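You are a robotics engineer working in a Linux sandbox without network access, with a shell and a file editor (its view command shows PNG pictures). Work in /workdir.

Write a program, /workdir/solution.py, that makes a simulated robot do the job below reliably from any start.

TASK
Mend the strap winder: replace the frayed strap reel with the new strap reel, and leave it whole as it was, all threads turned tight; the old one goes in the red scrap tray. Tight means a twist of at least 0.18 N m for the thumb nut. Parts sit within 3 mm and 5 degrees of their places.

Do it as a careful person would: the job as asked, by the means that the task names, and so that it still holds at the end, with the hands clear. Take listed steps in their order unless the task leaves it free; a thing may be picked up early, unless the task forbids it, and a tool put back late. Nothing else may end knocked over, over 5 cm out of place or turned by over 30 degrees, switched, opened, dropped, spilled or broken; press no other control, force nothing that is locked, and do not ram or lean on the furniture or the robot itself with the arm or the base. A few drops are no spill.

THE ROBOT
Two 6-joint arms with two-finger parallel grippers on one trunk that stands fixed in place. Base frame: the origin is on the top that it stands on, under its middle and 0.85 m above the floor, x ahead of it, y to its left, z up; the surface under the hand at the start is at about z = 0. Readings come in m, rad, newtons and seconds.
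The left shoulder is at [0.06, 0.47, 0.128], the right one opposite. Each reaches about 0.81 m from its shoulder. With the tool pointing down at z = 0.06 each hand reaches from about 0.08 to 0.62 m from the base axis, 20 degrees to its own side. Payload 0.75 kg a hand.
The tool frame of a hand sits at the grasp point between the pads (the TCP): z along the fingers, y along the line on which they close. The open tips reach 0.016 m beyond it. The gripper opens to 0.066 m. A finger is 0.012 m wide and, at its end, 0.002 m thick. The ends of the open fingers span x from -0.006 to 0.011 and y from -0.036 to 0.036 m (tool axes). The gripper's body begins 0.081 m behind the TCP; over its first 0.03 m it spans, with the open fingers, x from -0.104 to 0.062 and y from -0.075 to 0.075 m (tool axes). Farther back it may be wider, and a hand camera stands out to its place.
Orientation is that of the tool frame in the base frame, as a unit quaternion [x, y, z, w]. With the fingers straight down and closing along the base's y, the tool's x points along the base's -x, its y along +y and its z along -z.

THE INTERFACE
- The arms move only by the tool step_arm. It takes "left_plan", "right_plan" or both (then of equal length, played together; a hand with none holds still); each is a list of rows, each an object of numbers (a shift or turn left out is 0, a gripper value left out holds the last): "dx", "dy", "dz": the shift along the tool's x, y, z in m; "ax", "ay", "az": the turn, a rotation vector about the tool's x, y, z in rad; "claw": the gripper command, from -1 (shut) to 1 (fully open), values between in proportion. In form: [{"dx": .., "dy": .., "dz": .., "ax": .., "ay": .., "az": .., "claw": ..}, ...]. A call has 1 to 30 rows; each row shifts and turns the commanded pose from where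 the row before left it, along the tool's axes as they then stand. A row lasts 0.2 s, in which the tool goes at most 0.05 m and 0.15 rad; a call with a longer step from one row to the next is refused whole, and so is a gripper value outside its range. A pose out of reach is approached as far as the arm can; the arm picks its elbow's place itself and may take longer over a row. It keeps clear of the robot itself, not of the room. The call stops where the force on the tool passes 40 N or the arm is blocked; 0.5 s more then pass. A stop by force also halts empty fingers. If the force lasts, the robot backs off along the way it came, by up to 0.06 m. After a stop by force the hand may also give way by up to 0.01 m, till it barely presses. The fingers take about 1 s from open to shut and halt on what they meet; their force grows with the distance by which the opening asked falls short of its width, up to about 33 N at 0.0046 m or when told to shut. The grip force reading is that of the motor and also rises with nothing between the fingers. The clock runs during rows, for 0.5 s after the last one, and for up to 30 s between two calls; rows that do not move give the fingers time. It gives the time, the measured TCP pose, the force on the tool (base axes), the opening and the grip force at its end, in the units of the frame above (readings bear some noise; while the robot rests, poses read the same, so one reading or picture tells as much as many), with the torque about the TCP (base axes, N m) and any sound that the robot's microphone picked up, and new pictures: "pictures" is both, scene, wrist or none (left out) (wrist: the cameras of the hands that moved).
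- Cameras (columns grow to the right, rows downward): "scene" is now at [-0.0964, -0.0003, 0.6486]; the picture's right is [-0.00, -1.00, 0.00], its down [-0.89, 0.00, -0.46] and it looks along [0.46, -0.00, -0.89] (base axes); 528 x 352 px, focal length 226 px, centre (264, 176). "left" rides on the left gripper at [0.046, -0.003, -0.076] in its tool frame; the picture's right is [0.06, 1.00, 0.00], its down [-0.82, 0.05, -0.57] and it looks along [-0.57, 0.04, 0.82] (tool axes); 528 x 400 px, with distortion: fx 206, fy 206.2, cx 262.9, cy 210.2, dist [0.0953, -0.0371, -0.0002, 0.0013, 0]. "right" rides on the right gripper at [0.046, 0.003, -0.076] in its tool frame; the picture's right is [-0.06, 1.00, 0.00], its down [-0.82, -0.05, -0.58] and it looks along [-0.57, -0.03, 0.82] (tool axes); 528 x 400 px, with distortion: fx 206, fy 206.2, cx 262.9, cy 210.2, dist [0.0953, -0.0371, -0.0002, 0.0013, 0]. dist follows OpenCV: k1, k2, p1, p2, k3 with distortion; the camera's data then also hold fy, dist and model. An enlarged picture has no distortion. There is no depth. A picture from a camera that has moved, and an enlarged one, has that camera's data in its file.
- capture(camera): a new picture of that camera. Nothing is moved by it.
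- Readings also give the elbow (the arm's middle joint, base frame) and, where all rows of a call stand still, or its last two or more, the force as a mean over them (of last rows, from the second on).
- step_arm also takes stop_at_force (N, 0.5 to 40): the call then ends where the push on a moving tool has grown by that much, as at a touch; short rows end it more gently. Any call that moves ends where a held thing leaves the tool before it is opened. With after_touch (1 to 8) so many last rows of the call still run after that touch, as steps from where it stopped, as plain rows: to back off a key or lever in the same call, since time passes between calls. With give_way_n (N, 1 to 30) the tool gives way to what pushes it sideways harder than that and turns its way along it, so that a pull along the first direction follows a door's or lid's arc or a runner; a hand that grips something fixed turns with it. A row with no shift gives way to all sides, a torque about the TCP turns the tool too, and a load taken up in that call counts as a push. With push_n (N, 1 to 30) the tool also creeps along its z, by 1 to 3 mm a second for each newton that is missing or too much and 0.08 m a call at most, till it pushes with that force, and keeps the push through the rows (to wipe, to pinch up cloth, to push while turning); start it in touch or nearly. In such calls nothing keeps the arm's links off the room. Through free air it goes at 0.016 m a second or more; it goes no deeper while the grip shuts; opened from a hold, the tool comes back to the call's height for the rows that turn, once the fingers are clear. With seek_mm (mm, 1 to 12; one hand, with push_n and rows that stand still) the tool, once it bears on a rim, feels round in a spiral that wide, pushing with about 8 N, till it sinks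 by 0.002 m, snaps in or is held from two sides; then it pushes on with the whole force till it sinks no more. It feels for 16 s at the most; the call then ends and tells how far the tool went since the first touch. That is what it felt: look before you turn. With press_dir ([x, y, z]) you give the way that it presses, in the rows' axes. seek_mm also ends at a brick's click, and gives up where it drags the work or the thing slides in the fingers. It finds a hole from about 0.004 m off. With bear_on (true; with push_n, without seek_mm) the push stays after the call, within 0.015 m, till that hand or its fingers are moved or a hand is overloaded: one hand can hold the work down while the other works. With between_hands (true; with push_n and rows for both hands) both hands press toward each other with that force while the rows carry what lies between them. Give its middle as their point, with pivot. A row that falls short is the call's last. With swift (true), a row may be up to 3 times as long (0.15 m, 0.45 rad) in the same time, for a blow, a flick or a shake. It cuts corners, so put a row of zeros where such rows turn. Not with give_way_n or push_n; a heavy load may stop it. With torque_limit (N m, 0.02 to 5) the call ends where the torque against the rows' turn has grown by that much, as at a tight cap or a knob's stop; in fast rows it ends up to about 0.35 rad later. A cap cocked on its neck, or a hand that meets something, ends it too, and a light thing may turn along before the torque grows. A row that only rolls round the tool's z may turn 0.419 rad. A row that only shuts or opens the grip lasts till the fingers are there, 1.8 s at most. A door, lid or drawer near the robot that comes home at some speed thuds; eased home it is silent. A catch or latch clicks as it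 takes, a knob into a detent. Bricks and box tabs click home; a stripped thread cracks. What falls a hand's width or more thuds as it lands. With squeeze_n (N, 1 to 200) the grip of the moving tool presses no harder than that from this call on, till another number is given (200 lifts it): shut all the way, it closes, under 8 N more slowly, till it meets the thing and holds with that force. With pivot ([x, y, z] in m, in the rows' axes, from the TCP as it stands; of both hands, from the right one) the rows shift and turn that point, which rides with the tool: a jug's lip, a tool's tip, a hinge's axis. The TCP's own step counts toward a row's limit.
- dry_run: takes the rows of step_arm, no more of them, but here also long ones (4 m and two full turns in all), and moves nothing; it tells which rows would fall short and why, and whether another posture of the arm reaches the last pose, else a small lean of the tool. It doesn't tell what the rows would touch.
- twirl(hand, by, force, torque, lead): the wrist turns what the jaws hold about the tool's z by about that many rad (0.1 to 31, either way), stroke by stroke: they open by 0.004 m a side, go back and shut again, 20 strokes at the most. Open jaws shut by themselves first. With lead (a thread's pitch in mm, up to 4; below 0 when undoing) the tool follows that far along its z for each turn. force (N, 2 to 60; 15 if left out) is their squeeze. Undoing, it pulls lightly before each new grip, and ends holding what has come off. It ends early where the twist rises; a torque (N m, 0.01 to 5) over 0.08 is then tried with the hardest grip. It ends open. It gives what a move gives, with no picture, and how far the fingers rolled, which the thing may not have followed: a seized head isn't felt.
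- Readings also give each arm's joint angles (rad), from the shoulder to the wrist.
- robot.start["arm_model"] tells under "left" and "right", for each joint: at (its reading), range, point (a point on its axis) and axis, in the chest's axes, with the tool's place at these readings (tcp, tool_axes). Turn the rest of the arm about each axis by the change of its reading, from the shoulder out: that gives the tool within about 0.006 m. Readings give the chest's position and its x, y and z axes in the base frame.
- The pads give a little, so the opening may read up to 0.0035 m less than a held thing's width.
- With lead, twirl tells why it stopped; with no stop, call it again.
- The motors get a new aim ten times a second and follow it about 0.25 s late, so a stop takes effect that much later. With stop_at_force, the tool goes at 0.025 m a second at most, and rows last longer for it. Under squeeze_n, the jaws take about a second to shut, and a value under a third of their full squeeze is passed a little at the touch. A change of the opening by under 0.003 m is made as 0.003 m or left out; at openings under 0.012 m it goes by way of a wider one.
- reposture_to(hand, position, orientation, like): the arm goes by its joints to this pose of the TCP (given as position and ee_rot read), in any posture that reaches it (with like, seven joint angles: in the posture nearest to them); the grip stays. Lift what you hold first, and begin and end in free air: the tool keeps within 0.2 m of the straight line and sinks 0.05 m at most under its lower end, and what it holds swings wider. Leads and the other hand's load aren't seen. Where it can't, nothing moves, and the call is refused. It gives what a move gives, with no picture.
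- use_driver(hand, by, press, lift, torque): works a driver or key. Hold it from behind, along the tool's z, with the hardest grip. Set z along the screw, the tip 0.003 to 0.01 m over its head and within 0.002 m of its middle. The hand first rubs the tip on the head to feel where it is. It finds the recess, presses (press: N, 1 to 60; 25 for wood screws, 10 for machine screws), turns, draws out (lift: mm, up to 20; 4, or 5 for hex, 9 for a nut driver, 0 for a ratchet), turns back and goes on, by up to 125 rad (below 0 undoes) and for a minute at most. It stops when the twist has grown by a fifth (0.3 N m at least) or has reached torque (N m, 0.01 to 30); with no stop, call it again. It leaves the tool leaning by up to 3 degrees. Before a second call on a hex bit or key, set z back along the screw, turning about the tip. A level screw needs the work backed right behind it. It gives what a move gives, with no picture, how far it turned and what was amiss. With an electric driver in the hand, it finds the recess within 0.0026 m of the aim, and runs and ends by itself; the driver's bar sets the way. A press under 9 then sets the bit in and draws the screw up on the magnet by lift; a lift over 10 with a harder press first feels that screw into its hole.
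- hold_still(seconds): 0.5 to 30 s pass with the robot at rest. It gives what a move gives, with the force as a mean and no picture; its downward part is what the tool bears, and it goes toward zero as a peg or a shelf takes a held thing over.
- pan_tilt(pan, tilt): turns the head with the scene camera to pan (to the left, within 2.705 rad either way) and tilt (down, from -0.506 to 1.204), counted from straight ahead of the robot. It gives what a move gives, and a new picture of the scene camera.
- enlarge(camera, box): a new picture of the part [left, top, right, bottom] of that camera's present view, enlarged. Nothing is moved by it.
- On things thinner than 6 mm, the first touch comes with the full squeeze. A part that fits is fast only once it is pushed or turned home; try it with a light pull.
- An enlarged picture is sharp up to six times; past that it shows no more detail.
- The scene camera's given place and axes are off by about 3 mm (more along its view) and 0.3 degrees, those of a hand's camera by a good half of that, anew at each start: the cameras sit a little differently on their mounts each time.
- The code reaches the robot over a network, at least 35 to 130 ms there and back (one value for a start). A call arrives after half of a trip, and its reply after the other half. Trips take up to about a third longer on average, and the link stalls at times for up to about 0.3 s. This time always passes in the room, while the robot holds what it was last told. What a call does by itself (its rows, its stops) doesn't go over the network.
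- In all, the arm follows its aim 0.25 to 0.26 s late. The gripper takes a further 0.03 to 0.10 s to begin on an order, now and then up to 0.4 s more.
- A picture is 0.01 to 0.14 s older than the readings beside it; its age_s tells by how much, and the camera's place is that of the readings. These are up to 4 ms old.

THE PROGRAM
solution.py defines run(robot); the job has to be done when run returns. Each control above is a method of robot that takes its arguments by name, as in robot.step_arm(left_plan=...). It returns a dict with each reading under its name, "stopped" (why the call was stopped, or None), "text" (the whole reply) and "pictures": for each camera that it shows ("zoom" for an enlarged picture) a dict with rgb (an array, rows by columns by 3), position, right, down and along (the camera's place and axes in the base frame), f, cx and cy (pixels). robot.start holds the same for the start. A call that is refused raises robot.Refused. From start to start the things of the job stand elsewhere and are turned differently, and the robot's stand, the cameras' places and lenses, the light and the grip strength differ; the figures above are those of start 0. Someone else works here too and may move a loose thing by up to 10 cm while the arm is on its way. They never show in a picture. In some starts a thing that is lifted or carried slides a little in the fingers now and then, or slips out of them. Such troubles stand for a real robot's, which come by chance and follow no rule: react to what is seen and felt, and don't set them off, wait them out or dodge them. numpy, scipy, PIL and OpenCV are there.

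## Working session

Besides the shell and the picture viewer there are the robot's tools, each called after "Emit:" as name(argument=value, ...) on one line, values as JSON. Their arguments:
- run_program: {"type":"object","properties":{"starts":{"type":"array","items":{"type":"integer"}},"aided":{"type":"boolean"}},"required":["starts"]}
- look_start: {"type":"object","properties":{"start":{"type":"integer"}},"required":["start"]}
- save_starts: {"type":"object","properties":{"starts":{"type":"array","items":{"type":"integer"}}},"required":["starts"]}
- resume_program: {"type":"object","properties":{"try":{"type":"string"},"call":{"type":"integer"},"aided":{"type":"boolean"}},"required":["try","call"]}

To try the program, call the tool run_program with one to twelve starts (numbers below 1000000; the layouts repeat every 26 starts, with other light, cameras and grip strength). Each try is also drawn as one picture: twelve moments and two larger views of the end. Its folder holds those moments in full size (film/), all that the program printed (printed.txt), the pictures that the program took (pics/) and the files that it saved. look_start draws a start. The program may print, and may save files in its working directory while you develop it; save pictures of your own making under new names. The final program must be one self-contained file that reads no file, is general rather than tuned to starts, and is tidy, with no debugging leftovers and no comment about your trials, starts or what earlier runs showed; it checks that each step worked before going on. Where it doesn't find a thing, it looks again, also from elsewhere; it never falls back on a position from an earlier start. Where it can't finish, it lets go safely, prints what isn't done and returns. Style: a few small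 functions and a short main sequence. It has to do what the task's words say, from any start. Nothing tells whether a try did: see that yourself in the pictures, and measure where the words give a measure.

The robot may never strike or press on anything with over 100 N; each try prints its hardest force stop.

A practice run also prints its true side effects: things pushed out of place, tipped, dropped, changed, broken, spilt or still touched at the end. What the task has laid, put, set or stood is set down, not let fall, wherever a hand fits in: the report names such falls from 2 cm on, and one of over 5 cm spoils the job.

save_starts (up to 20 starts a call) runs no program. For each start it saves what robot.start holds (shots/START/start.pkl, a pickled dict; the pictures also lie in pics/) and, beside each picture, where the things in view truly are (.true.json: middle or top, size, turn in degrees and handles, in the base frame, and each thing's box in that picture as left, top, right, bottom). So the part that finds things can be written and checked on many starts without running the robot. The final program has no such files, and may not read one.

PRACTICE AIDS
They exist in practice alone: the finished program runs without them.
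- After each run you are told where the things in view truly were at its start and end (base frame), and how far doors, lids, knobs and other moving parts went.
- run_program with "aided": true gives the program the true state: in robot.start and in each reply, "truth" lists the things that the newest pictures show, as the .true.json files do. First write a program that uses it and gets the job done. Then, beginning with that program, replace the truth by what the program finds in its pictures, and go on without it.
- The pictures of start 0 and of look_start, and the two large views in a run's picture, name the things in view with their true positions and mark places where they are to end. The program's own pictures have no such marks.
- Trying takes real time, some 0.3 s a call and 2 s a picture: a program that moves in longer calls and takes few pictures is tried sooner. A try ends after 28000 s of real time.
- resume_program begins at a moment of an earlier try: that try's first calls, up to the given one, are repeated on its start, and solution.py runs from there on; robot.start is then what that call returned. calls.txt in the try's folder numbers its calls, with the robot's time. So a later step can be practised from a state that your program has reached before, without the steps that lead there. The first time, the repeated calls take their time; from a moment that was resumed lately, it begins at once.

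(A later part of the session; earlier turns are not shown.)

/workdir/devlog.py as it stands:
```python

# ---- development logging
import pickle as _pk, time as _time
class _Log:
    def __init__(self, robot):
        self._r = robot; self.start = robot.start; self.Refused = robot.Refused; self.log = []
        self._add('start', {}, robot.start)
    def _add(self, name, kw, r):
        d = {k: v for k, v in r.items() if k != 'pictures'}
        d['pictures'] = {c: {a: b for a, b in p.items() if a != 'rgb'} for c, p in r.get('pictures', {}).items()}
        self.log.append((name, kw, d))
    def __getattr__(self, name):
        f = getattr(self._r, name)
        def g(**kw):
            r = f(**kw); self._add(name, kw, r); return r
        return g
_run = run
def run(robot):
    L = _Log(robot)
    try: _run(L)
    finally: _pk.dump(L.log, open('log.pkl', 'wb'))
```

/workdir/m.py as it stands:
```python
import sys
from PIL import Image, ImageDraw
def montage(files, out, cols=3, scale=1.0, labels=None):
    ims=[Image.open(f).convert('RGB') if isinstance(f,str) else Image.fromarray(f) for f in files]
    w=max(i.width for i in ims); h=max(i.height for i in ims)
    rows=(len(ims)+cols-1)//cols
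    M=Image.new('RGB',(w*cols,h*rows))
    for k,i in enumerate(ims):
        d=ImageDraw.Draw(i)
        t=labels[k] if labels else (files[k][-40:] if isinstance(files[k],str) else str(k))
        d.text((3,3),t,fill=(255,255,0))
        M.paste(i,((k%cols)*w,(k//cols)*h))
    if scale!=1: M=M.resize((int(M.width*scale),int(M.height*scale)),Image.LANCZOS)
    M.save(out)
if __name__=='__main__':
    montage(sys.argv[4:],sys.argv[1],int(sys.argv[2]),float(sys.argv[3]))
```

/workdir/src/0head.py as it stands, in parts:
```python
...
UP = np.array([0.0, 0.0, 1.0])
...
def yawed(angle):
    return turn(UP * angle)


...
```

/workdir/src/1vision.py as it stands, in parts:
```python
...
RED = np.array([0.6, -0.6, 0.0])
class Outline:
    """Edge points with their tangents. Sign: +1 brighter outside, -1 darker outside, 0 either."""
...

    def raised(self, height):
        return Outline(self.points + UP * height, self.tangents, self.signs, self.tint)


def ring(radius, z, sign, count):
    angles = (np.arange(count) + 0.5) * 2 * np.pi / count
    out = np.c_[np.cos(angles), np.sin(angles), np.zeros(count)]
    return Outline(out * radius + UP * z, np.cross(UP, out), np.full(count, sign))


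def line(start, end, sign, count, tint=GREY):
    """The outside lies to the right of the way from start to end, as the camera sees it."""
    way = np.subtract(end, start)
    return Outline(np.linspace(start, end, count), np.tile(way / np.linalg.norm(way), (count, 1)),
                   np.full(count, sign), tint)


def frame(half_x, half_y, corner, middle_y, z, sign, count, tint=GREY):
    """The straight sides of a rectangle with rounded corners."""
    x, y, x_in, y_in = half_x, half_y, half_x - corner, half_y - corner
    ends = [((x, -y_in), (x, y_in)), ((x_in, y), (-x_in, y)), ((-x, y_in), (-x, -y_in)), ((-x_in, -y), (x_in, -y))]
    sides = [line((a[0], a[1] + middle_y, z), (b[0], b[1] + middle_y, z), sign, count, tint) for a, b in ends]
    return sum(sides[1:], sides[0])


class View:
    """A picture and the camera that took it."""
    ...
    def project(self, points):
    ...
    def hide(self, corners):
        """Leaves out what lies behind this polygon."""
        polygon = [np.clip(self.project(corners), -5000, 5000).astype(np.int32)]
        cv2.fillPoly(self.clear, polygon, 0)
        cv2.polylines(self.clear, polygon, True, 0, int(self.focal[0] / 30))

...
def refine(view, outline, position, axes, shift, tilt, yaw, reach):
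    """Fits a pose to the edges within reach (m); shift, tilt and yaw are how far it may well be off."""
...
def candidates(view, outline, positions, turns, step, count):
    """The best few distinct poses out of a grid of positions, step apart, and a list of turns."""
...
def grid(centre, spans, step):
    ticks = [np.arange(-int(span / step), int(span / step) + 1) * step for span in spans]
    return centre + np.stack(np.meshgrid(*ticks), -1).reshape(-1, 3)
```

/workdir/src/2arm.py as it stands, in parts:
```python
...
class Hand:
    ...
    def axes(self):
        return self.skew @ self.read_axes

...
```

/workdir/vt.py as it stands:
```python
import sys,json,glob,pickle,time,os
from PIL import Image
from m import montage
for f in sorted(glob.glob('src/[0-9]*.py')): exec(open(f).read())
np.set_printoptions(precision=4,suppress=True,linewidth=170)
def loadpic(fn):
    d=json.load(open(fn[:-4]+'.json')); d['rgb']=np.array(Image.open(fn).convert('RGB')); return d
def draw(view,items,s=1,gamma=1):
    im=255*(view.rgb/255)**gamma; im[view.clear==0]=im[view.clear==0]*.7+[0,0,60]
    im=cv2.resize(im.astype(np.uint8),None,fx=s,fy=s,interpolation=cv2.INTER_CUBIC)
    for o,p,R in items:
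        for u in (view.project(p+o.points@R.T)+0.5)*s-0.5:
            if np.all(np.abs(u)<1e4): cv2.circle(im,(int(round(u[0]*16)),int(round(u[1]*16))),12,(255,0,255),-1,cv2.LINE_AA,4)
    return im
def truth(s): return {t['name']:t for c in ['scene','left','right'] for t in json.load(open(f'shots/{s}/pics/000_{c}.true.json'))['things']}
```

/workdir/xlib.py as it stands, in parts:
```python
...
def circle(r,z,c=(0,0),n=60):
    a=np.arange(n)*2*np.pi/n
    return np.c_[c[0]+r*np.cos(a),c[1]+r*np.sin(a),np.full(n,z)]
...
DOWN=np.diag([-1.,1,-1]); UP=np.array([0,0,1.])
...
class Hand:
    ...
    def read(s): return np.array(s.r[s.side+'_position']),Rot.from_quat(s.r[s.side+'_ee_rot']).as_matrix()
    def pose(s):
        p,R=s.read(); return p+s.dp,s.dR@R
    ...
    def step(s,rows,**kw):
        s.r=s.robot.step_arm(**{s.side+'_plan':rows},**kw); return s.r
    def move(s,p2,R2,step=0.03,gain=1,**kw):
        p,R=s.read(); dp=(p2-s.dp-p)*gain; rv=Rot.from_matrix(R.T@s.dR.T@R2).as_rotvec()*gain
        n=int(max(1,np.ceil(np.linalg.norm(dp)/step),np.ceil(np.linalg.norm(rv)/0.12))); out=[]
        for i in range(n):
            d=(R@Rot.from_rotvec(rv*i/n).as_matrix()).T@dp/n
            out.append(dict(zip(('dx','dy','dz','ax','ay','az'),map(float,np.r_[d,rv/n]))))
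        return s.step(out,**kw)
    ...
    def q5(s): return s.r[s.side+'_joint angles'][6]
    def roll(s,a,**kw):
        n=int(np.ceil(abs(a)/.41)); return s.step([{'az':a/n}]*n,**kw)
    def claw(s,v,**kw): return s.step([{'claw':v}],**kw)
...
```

View /workdir/v/a.png

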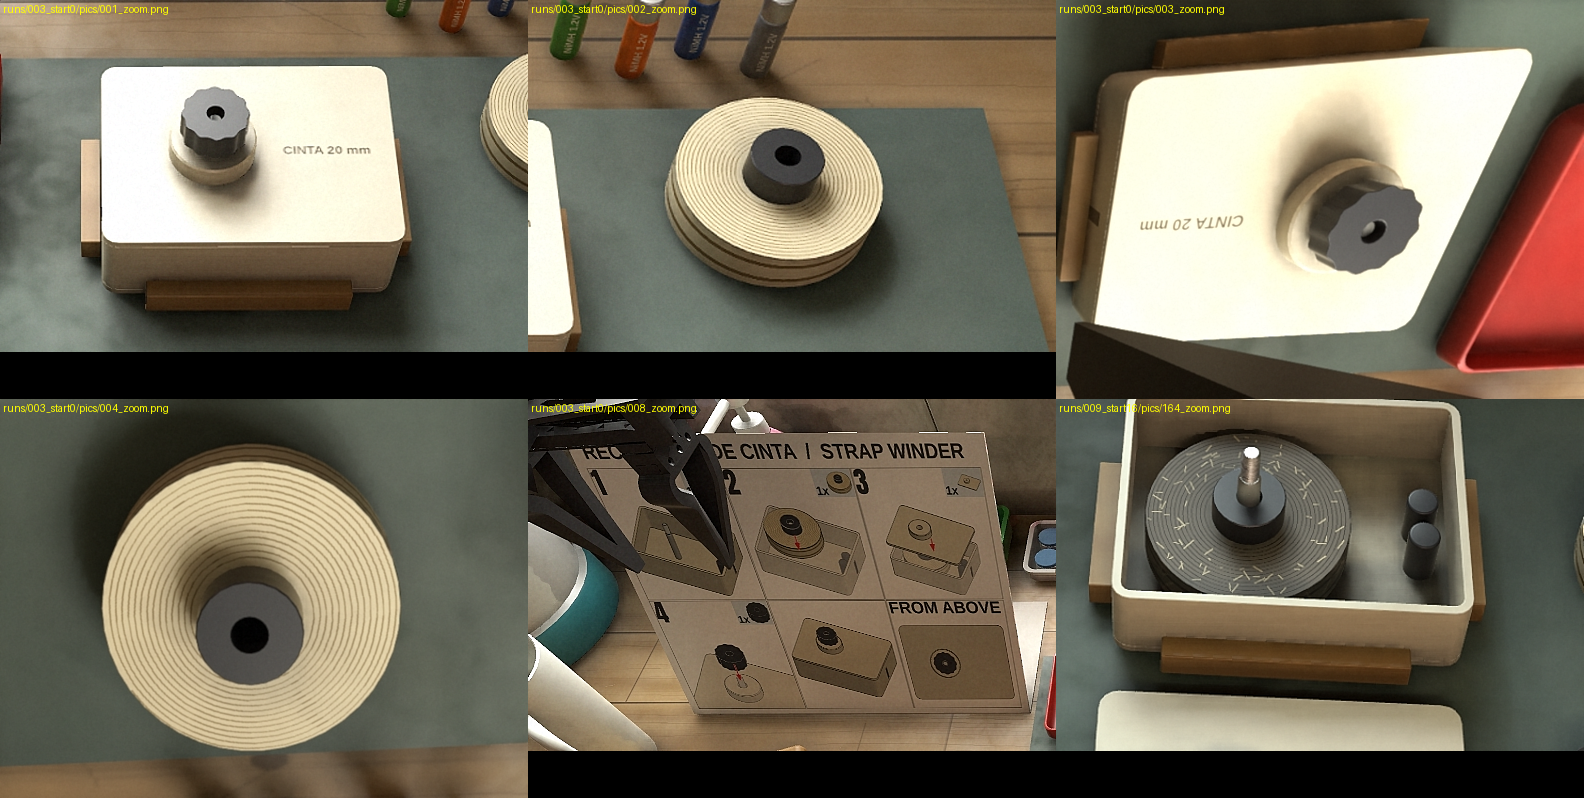

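View /workdir/v/b.png

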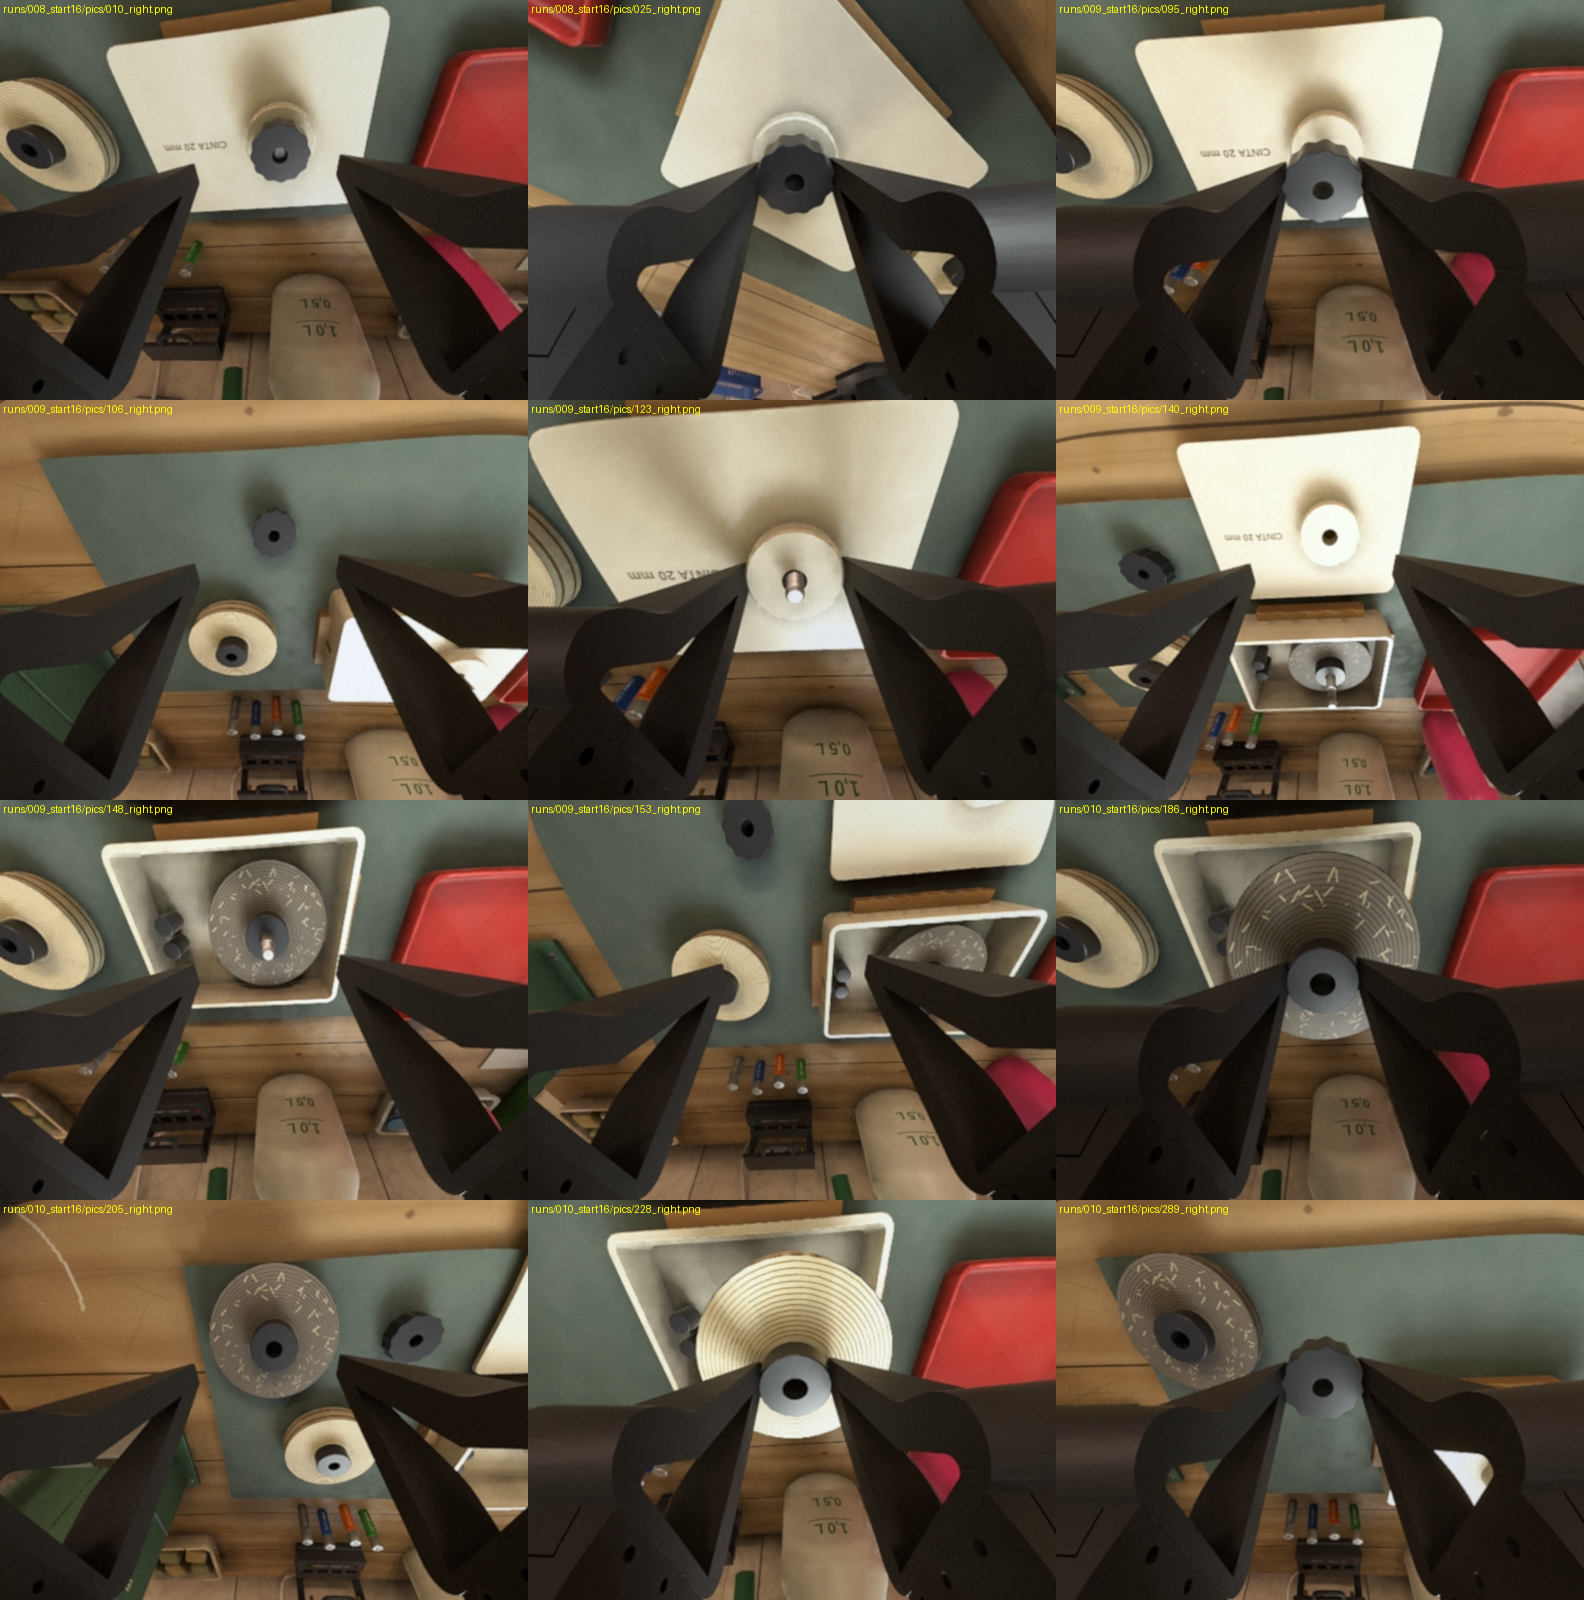

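```bash
cd /workdir && tail -n 6 runs/010_start16/calls.txt | cut -c1-250; tail -n 6 runs/010_start16/printed.txt | cut -c1-300; cat e7.py | head -40; cat e4.py | head -40
```

```text
265 274.4 s step_arm
266 275.1 s step_arm
267 275.9 s step_arm
268 276.1 s capture
269 277.7 s step_arm
270 277.8 s capture
grip [ 0.2528 -0.162   0.0275] [-0.   0.2 -0.1] F [-0.9, 1.2, 4.6] M [-0.09, 0.07, 0.02] gap 0.0322 32.9  
up [ 0.2509 -0.165   0.1086] [-1.4  1.   0.1] F [0.5, 0.0, -2.5] M [0.07, 0.0, 0.03] gap 0.0322 33.1  
over [ 0.3632 -0.0092  0.1065] [0.1 0.  0.2] F [-1.4, -2.7, -0.1] M [0.05, 0.0, -0.01] gap 0.0322 32.9  
   truth [('thumb nut', [0.36, -0.01, 0.097], 51.0, 1), ('nder case', [0.362, -0.031, 0.045], -90.0, 0)]
down [ 0.3631 -0.01    0.1016] [-0.2  0.2  0. ] F [-4.1, -6.6, -1.6] M [0.06, -0.02, -0.01] gap 0.0322 33.4 stopped in row 5 (right hand): the force on the tool changed by as muc 
   truth [('thumb nut', [0.36, -0.01, 0.092], 50.0, 0), ('nder case', [0.362, -0.031, 0.045], -90.0, 0)]
def run(robot):
    np.set_printoptions(precision=1,suppress=True,linewidth=200)
    T={t['name']:t for t in robot.start['truth']}
    nut=np.array(T['thumb nut']['centre']); rng=np.random.default_rng(1)
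    H=Hand(robot,'right'); L=Hand(robot,'left')
    L.move(np.array([.25,.33,.25]),DOWN)
    out=[]
    for base in [at_height(nut,.11),np.array([.25,-.2,.08])]:
        H.move(at_height(base,.14),DOWN)
        for k in range(6):
            b=base+np.r_[rng.normal(size=2)*.004,0]
            for name,t in [('lat',b+UP*.03),('again',b+UP*.03),('again2',b+UP*.03),('down',b+UP*.01),('down2',b),('again3',b),('up',b+UP*.03)]:
                H.move(t,DOWN,pace=.01); out.append((name,np.r_[(H.position-t)*1000,np.degrees(rotvec(H.axes@DOWN.T))]))
        for n in dict(out): 
            a=np.array([e for m,e in out if m==n]); print(n,'rms',np.sqrt((a**2).mean(0)),'mean',a.mean(0)[:3])
        out=[]
def run(robot):
    T={t['name']:t for t in robot.start['truth']}
    nut=np.array(T['thumb nut']['centre']); cc=T['winder cover']['centre']
    H=Hand(robot,'right'); L=Hand(robot,'left')
    L.move(np.array([.25,.33,.25]),DOWN)
    cur=[(rrect(.056,.075,.008,.055,cc[:2]),-1),(circle(.0165,.085,nut[:2]),1)]
    H.settle(nut+[0,-.0,.05],DOWN); H.mount(); H.calib(cur); H.calib(cur)
    H.roll(2.85-H.q5()); R=Rz(-(2.85-.98))@DOWN
    H.settle(nut+[0,0,.025]-R[:,0]*.002,R); H.show('over')
    H.settle(nut+[0,0,.011]-R[:,0]*.002,R); H.show('at')
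    for k in range(7):
        H.claw(-1,squeeze_n=25); H.show('grip')
        H.roll(-5.7); H.show('turn')
        H.step([{'dz':-.003}]*3); H.show('pull'); H.tr(['nut','case'])
        if H.pose()[0][2]>.112: break
        H.step([{'dz':.003}]*2+[{'dz':.002}]);
        H.claw(.5); H.roll(5.7); H.show('back')
```

```bash
cd /workdir && cat > e8.py <<'EOF'
def run(robot):
    H=Hand(robot,'right'); H.m=np.array([-2.17,-2.39,1.05])/1000; H.dp=np.array([3.58,-3.88,.27])/1000; H.dR=Rot.from_rotvec(np.radians([-2.65,-.53,-2.48])).as_matrix()
    def where(n):
        return [(t['centre'],t['yaw'],t['tilt']) for t in robot.capture(camera='right')['truth'] if t['name']==n][0]
    def sh(n):
        r=H.r; extra=[l for l in r['text'].split('\n') if not l.startswith(('left','right','chest','head','t:'))]
        print(n,H.pose()[0],'q5',H.q5(),'F',r['right_ft_force'],'Mz',r['right_moment'][2],'gap',r['right_finger_gap'],(r['stopped'] or '')[:90],extra or '',where('thumb nut'))
    R=DOWN
    H.move(H.pose()[0]+[.002,-.002,0],R); sh('a')
    H.move(H.pose()[0]+[0,0,-.008],R,step=.002); sh('b')
    H.move(H.pose()[0]+[0,0,-.008],R,step=.002); sh('c')
    H.step([{'dz':.002}]*2); sh('d')
    H.claw(.5); sh('open')
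    H.roll(-2.85-H.q5()); sh('back')
    for k in range(8):
        H.claw(-1,squeeze_n=25); sh('grip')
        H.roll(5.7,torque_limit=.12); sh('turn')
        if H.r['stopped']: break
        H.claw(.5); H.roll(-2.85-H.q5())
EOF
cat xlib.py e8.py devlog.py > solution.py
```

```text
(no output)
```

Emit:
resume_program(try="010_start16", call=270, aided=true)

```text
start 16: the program ran to its end; ended at 289 s after 16 calls; force stops 0; side effects: winder cover is still touched; picture: runs/012_start16/film.png
truly, at the start (base frame, m): new strap reel middle [0.36, -0.204, 0.027], turned -36.0 degrees; winder cover middle [0.363, -0.03, 0.056], turned -90.0 degrees; thumb nut middle [0.363, -0.011, 0.076], turned -90.0 degrees; red scrap tray top [0.395, 0.17, 0.013], turned -90.0 degrees; stain spray trigger middle [0.503, 0.153, 0.183], turned to -0.0 degrees (shut 0.0, open 18.0); scrap tray middle [0.395, 0.17, 0.02], turned -90.0 degrees; winder case middle [0.363, -0.03, 0.045], turned -90.0 degrees; stain spray middle [0.535, 0.158, 0.118], turned -170.0 degrees; winder board middle [0.333, -0.03, 0.012], turned -90.0 degrees; rechargeable battery middle [0.498, -0.16, 0.025], turned -90.0 degrees; rechargeable battery middle [0.498, -0.22, 0.025], turned -90.0 degrees; rechargeable battery middle [0.51, -0.19, 0.025], turned -90.0 degrees; rechargeable battery middle [0.51, -0.13, 0.025], turned -90.0 degrees; grater drum middle [0.38, -0.43, 0.135], turned to 0.0 degrees (shut 0.0, open 360.0); soap flaker crank middle [0.293, -0.43, 0.098], turned to 0.0 degrees (shut 0.0, open 360.0); sprayer pump handle middle [0.63, 0.02, 0.241], slid to 0.0 (shut 0.0, open 0.09)
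truly, at the end (base frame, m): new strap reel middle [0.361, -0.011, 0.033], turned -32.0 degrees; winder cover middle [0.36, -0.031, 0.059], turned -90.0 degrees; frayed strap reel middle [0.246, -0.26, 0.027], turned -89.0 degrees; red scrap tray top [0.395, 0.17, 0.013], turned -90.0 degrees; winder case middle [0.361, -0.031, 0.046], turned -90.0 degrees; winder board middle [0.333, -0.03, 0.012], turned -90.0 degrees; rechargeable battery middle [0.51, -0.13, 0.025], turned -90.0 degrees; scrap tray middle [0.395, 0.17, 0.02], turned -90.0 degrees; rechargeable battery middle [0.498, -0.16, 0.025], turned -90.0 degrees; stain spray trigger middle [0.503, 0.153, 0.183], turned to -0.0 degrees (shut 0.0, open 18.0); stain spray middle [0.535, 0.158, 0.118], turned -170.0 degrees; rechargeable battery middle [0.498, -0.22, 0.025], turned -90.0 degrees; pressure sprayer middle [0.63, 0.013, 0.105], turned 90.0 degrees; sprayer pump handle middle [0.63, 0.02, 0.241], slid to 0.0 (shut 0.0, open 0.09); strap winder leaflet middle [0.474, 0.478, 0.133], turned -90.0 degrees; battery charger middle [0.64, -0.17, 0.034], turned -90.0 degrees
truly, parts that move: stain spray trigger turns from 0 (shut) to 18 (open) degrees: -0 at the start, -0 to -0 on the way, -0 at the end; grater drum turns from 0 (shut) to 360 (open) degrees: 0 at the start, 0 to 0 on the way, 0 at the end; soap flaker crank turns from 0 (shut) to 360 (open) degrees: 0 at the start, 0 to 0 on the way, 0 at the end; sprayer pump handle slides from 0 (shut) to 90 (open) mm: 0 at the start, 0 to 0 on the way, 0 at the end; flake drawer slides from 0 (shut) to 80 (open) mm: 0 at the start, 0 to 0 on the way, 0 at the end; charger lid turns from 0 (shut) to 100 (open) degrees: -0 at the start, -0 to -0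 on the way, -0 at the end; first charger contact slides from 0 (shut) to 4 (open) mm: -0 at the start, -0 to -0 on the way, -0 at the end
a [ 0.3634 -0.0091  0.0987] q5 0.939 F [3.8, 6.5, 4.9] Mz 0.02 gap 0.0322   ([0.36, -0.009, 0.089], 50.0, 1)
b [ 0.3635 -0.0091  0.0988] q5 0.939 F [1.5, 4.3, 8.6] Mz 0.0 gap 0.0322   ([0.36, -0.009, 0.089], 50.0, 1)
c [ 0.3639 -0.0089  0.0987] q5 0.941 F [-1.4, 1.0, 9.8] Mz 0.02 gap 0.0322   ([0.361, -0.009, 0.089], 50.0, 1)
d [ 0.3648 -0.0084  0.0984] q5 0.941 F [-0.1, 1.0, 14.5] Mz 0.06 gap 0.0322   ([0.361, -0.009, 0.089], 48.0, 1)
open [ 0.3638 -0.0097  0.085 ] q5 0.941 F [-0.4, -2.6, 1.6] Mz -0.01 gap 0.0493   ([0.359, -0.007, 0.084], 38.0, 39)
back [ 0.3643 -0.0104  0.0815] q5 -2.836 F [-0.4, -0.2, 0.7] Mz -0.01 gap 0.0493   ([0.359, -0.007, 0.084], 38.0, 39)
grip [ 0.3632 -0.0103  0.0822] q5 -2.843 F [-3.6, -5.0, 0.1] Mz -0.07 gap 0.0426   ([0.359, -0.008, 0.084], 39.0, 36)
turn [ 0.372  -0.0098  0.0847] q5 -2.452 F [4.5, 4.3, -0.1] Mz -0.26 gap 0.037 stopped in row 3 (right hand): the torque grew by the amount asked; the commanded pose is  ['stopped in row 3 (right hand): the torque grew by the amount asked; the commanded pose is now the measured one'] ([0.486, 0.067, 0.018], -128.0, 85)
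```

```bash
cd /workdir && python3 m.py v/a.png 3 1.0 runs/009_start16/pics/{096,113,149,150,154}_zoom.png runs/004_start0/pics/009_zoom.png; python3 - <<'EOF'
import json,glob
seen={}
for s in range(26):
    T={t['name']:t for c in ['scene','left','right'] for t in json.load(open(f'shots/{s}/pics/000_{c}.true.json'))['things']}
    S=T['thumb nut']['centre']
    for n,t in T.items():
        if 'size' in t and 'centre' in t and n not in ('new strap reel',):
            k=(n,round(t['centre'][0]-S[0],2),round(t['centre'][1]-S[1],2),tuple(t['size']),t['yaw'],tuple(t.get('foot_top_z',())))
            seen[k]=seen.get(k,0)+1
for k,v in sorted(seen.items()):
    if abs(k[1])<.4 and abs(k[2])<.6: print(k,v)
EOF
```

```text
('descaling tablet', 0.27, 0.24, (0.036, 0.036, 0.017), -90.0, (0.004, 0.021)) 1
('pressure sprayer', 0.27, 0.02, (0.22, 0.123, 0.21), 90.0, (0.0, 0.21)) 5
('rechargeable battery', 0.14, -0.21, (0.014, 0.014, 0.05), -90.0, (0.0, 0.051)) 3
('rechargeable battery', 0.14, -0.15, (0.014, 0.014, 0.05), -90.0, (0.0, 0.051)) 1
('rechargeable battery', 0.15, -0.18, (0.014, 0.014, 0.05), -90.0, (0.0, 0.051)) 10
('rechargeable battery', 0.15, -0.12, (0.014, 0.014, 0.05), -90.0, (0.0, 0.051)) 12
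('scrap tray', 0.03, 0.18, (0.14, 0.125, 0.022), -90.0, (0.009, 0.031)) 26
('stain spray', 0.17, 0.17, (0.108, 0.055, 0.236), -170.0, (0.0, 0.236)) 26
('thumb nut', 0.0, 0.0, (0.034, 0.034, 0.018), -90.0, (0.067, 0.085)) 26
('winder board', -0.03, -0.02, (0.58, 0.265, 0.023), -90.0, (0.0, 0.023)) 26
('winder case', 0.0, -0.02, (0.15, 0.112, 0.071), -90.0, (0.009, 0.08)) 26
('winder cover', 0.0, -0.02, (0.15, 0.112, 0.022), -90.0, (0.045, 0.067)) 26
```

View /workdir/v/a.png

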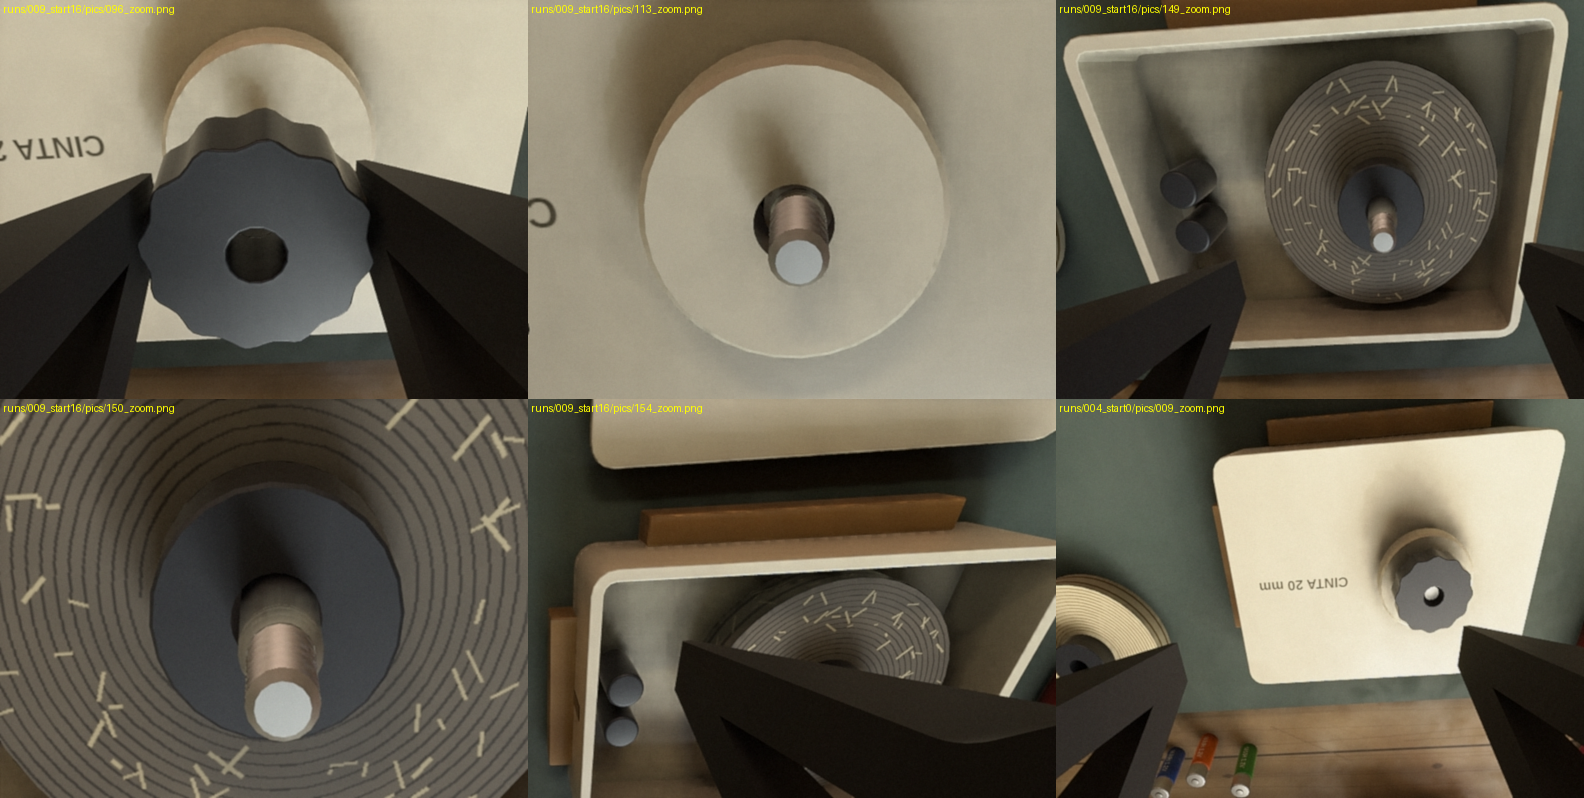

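```bash
cd /workdir && cat > t12.py <<'EOF'
exec(open('vt.py').read())
def readings(run,n):
    L=pickle.load(open(f'runs/{run}/log.pkl','rb')); return L
L=pickle.load(open('runs/009_start16/log.pkl','rb'))
pic=loadpic('runs/009_start16/pics/096_zoom.png'); print({k:v for k,v in pic.items() if k!='rgb'})
v=View(pic)
# find the reading that goes with it
last=None
for n,kw,d in L:
    if 'right_position' in d: last=d
    if n=='enlarge': break
p=np.array(last['right_position']); R=Rotation.from_quat(last['right_ee_rot']).as_matrix()
v.position=v.position+R@np.array([-2.17,-2.39,1.05])/1000
o=ring(.0044,0,1,40)
m=refine(v,o,p+R@[.002,0,.002],R@DOWN,[.003,.003,1e-6],0,0,.004)
print(R.T@(m.position-p),m.quality)
g=np.linspace(-.02,.02,801); X,Y=np.meshgrid(g,g)
P=m.position+np.stack([X,-Y,0*X],-1)@m.axes.T
u=v.project(P).astype(np.float32)
im=cv2.remap((255*(v.rgb/255)**.5).astype(np.uint8),u[...,0],u[...,1],cv2.INTER_CUBIC)
for r in (.0044,.0155,.017): cv2.circle(im,(400,400),int(r/.00005),(255,0,255),1,cv2.LINE_AA)
Image.fromarray(im).save('v/a.png')
EOF
python3 t12.py
```

```text
{'position': [0.3146, -0.012, 0.1883], 'right': [0.0222, 0.9993, 0.0301], 'down': [0.83, -0.0352, 0.5568], 'along': [0.5574, 0.0126, -0.8302], 'f': 598.9, 'cx': 244.7, 'cy': 312.7, 'age_s': 0.108}
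[ 0.0004 -0.0006  0.002 ] 1.0
```

View /workdir/v/a.png

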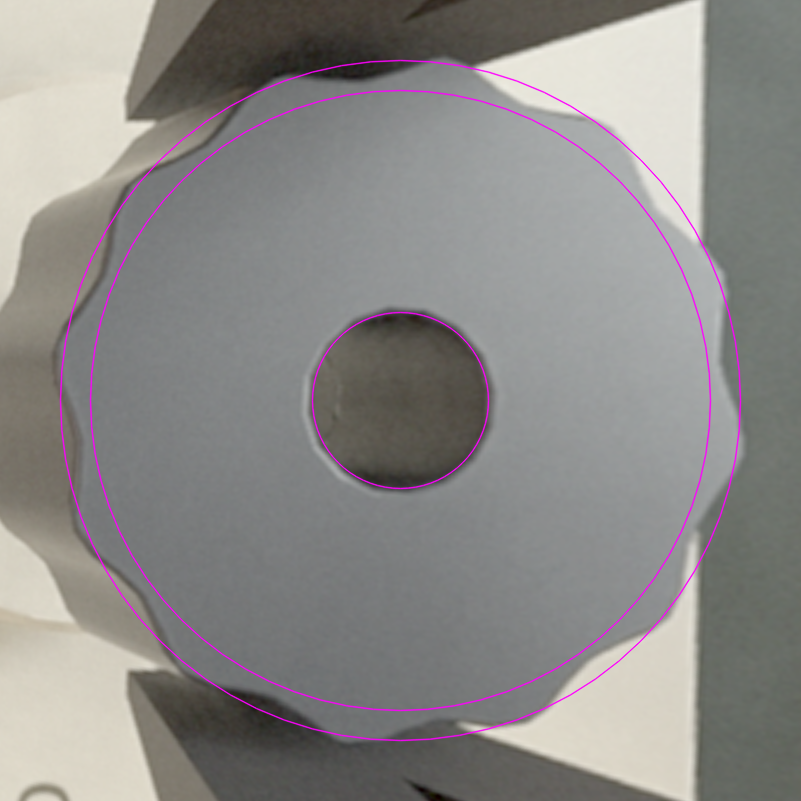

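```bash
cd /workdir && python3 - <<'EOF'
s=open('src/1vision.py').read()
s=s.replace('''def ring(radius, z, sign, count):
    angles = (np.arange(count) + 0.5) * 2 * np.pi / count
    out = np.c_[np.cos(angles), np.sin(angles), np.zeros(count)]
    return Outline(out * radius + UP * z, np.cross(UP, out), np.full(count, sign))
''','''def ring(radius, z, sign, count, lobes=0, ripple=0.0):
    angles = (np.arange(count)[:, None] + 0.5) * 2 * np.pi / count
    out = np.c_[np.cos(angles), np.sin(angles), np.zeros(count)]
    tangents = np.cross(UP, out) - out * np.sin(lobes * angles) * lobes * ripple / radius
    return Outline(out * (radius + ripple * np.cos(lobes * angles)) + UP * z, tangents, np.full(count, sign))
''')
s=s.replace('''    def raised(self, height):
        return Outline(self.points + UP * height, self.tangents, self.signs, self.tint)
''','''    def shifted(self, shift):
        return Outline(self.points + shift, self.tangents, self.signs, self.tint)
''')
s+='''

def search(view, outline, position, axes, spans, step, yaws=(0.0,), shift=0.003, tilt=0.0, yaw=0.0, count=3):
    """The best match within spans (m) of a position, at one of the yaws."""
    poses = candidates(view, outline, grid(position, spans, step), [axes @ yawed(a) for a in yaws], step, count)
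    return max((refine(view, outline, *pose, np.ones(3) * shift, tilt, yaw, 1.2 * step) for pose in poses),
               key=lambda match: match.merit)
'''
open('src/1vision.py','w').write(s)
EOF
cat > src/15parts.py <<'EOF'


# ---------------------------------------------------------------- shapes

def reel_outline(strap_sign):
    return ring(0.045, 0.022, strap_sign, 72) + ring(0.016, 0.036, -strap_sign, 28) + ring(0.0056, 0.036, 1, 14)


def fingertip_outline():
    """The edges of the open fingers, in the tool's frame."""
    corners = np.array([(0.0113, 0.0436, 0.0), (0.0089, 0.035, 0.0144), (0.0077, 0.033, 0.016),
                        (0.0006, 0.033, 0.016), (-0.0018, 0.033, 0.0136), (-0.0053, 0.033, -0.008)])
    ends = np.vstack([corners, corners[::-1] * [1, -1, 1]])
    edges = [line(a, b, 1, 10) for a, b in zip(ends[::2], ends[1::2])]
    return sum(edges[1:], edges[0])


NUT = ring(0.0164, 0.018, 0, 72, lobes=12, ripple=0.0006) + ring(0.0044, 0.018, 1, 20)
COVER = frame(0.056, 0.075, 0.008, -0.019, 0.010, -1, 24) + ring(0.0057, 0.022, 1, 12)
CASE = frame(0.056, 0.075, 0.008, -0.019, 0.042, -1, 20) + frame(0.052, 0.071, 0.005, -0.019, 0.042, 1, 20)
CLOSED_CASE = frame(0.056, 0.075, 0.008, -0.019, 0.046, -1, 24) + ring(0.0164, 0.076, 1, 24)
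TRAY = frame(0.0625, 0.07, 0.012, 0.0, 0.022, -1, 20, RED)
FINGERTIPS = fingertip_outline()
FINGER = np.array([(0.0087, 0, 0.016), (0.0119, 0.013, -0.004), (0.021, 0.03, -0.03), (0.021, 0.12, -0.03),
                   (-0.012, 0.12, -0.05), (-0.012, 0, -0.05), (-0.0079, 0, -0.024), (-0.0014, 0, 0.016)])
EOF
mv src/15parts.py src/1wshapes.py
cat > t13.py <<'EOF'
exec(open('vt.py').read())
ims=[]
for s in range(26):
  st=pickle.load(open(f'shots/{s}/start.pkl','rb'))
  for side in ('right','left'):
    v=View(st['pictures'][side]); p=np.array(st[side+'_position']); R=Rotation.from_quat(st[side+'_ee_rot']).as_matrix()
    t=time.time()
    m=search(v,FINGERTIPS,p,R,[.004]*3,.001,count=4)
    print(s,side,(R.T@(p-m.position)*1000).round(1),round(m.quality,2),round(time.time()-t,2),end=' | ' if side=='right' else '\n')
    if side=='right' and s<12:
        for sy in (1,-1): v.hide(m.position+((FINGER+[0,.033,0])*[1,sy,1])@R.T)
        ims.append(draw(v,[(FINGERTIPS,m.position,R)],1,.6))
montage(ims,'v/a.png',3)
EOF
python3 t13.py
```

```text
0 right [-0.4 -0.4 -1.9] 1.0 0.15 | 0 left [-0.2 -0.9  0.4] 1.0 0.11
1 right [ 1.8 -1.7 -2.7] 0.98 0.12 | 1 left [ 1.5 -0.4 -1.3] 0.97 0.12
2 right [-2.1 -1.4 -1.3] 0.97 0.12 | 2 left [ 1.7  0.5 -2.7] 0.98 0.11
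3 right [-2.1 -0.7 -0.6] 1.0 0.12 | 3 left [ 0.6  1.2 -0.8] 1.0 0.11
4 right [-0.2  0.9  0.1] 1.0 0.12 | 4 left [0.6 0.5 1. ] 1.0 0.13
5 right [ 0.9 -0.3 -1.6] 1.0 0.11 | 5 left [ 0.7 -0.9 -2.7] 1.0 0.12
6 right [ 2.4  0.8 -4.3] 0.98 0.11 | 6 left [-1.9 -1.   2.8] 0.87 0.11
7 right [ 2.  -0.4 -0.2] 0.98 0.11 | 7 left [ 0.4 -0.3  2. ] 1.0 0.11
8 right [-0.7  0.3 -0.8] 0.92 0.11 | 8 left [-0.6  0.   4.3] 1.0 0.12
9 right [ 2.4 -0.2 -3.3] 1.0 0.11 | 9 left [-0.  -0.7  1.5] 1.0 0.11
10 right [-2.7  1.1  3.2] 0.95 0.11 | 10 left [-1.9  0.1  2.7] 0.98 0.13
11 right [-0.3 -1.  -2.4] 1.0 0.12 | 11 left [0.7 0.6 1.1] 1.0 0.11
12 right [ 0.5 -0.4  3.2] 1.0 0.11 | 12 left [-2.6 -0.1  0.4] 1.0 0.12
13 right [ 0.4  2.1 -1.2] 0.98 0.12 | 13 left [ 2.3 -0.1 -3.3] 1.0 0.12
14 right [ 2.4 -1.1 -2.8] 0.98 0.12 | 14 left [-1.4 -1.3  1.6] 1.0 0.11
15 right [ 2.3  0.4 -1.9] 1.0 0.11 | 15 left [-0.2  0.5 -1.5] 1.0 0.11
16 right [-2.1 -1.9  0.6] 0.95 0.11 | 16 left [ 1.5 -0.5 -1.3] 0.97 0.12
17 right [ 0.7 -0.9  0.1] 1.0 0.11 | 17 left [-0.6 -0.2  0.9] 0.9 0.11
18 right [-2.4 -1.5  2. ] 0.95 0.11 | 18 left [ 0.7 -1.7  0.2] 0.97 0.12
19 right [0.8 0.3 0.5] 0.88 0.12 | 19 left [-0.7 -0.9  1. ] 0.93 0.13
20 right [-0.6 -0.6  1.3] 1.0 0.11 | 20 left [-0.5  0.1  0.9] 1.0 0.12
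21 right [ 2.7 -0.8  0.5] 1.0 0.12 | 21 left [ 1.6  0.4 -0.4] 1.0 0.13
22 right [ 0.1 -0.8 -1.8] 0.93 0.12 | 22 left [-0.7 -0.2  1.2] 0.98 0.12
23 right [ 3.1 -0.7  0.6] 1.0 0.11 | 23 left [-2.1  0.2 -1.1] 1.0 0.11
24 right [-0.3 -0.8  0.7] 0.88 0.11 | 24 left [-2.7 -0.6  3.2] 0.87 0.12
25 right [ 0.6 -4.  -0.4] 1.0 0.12 | 25 left [ 1.9 -0.3 -0.2] 1.0 0.15
```

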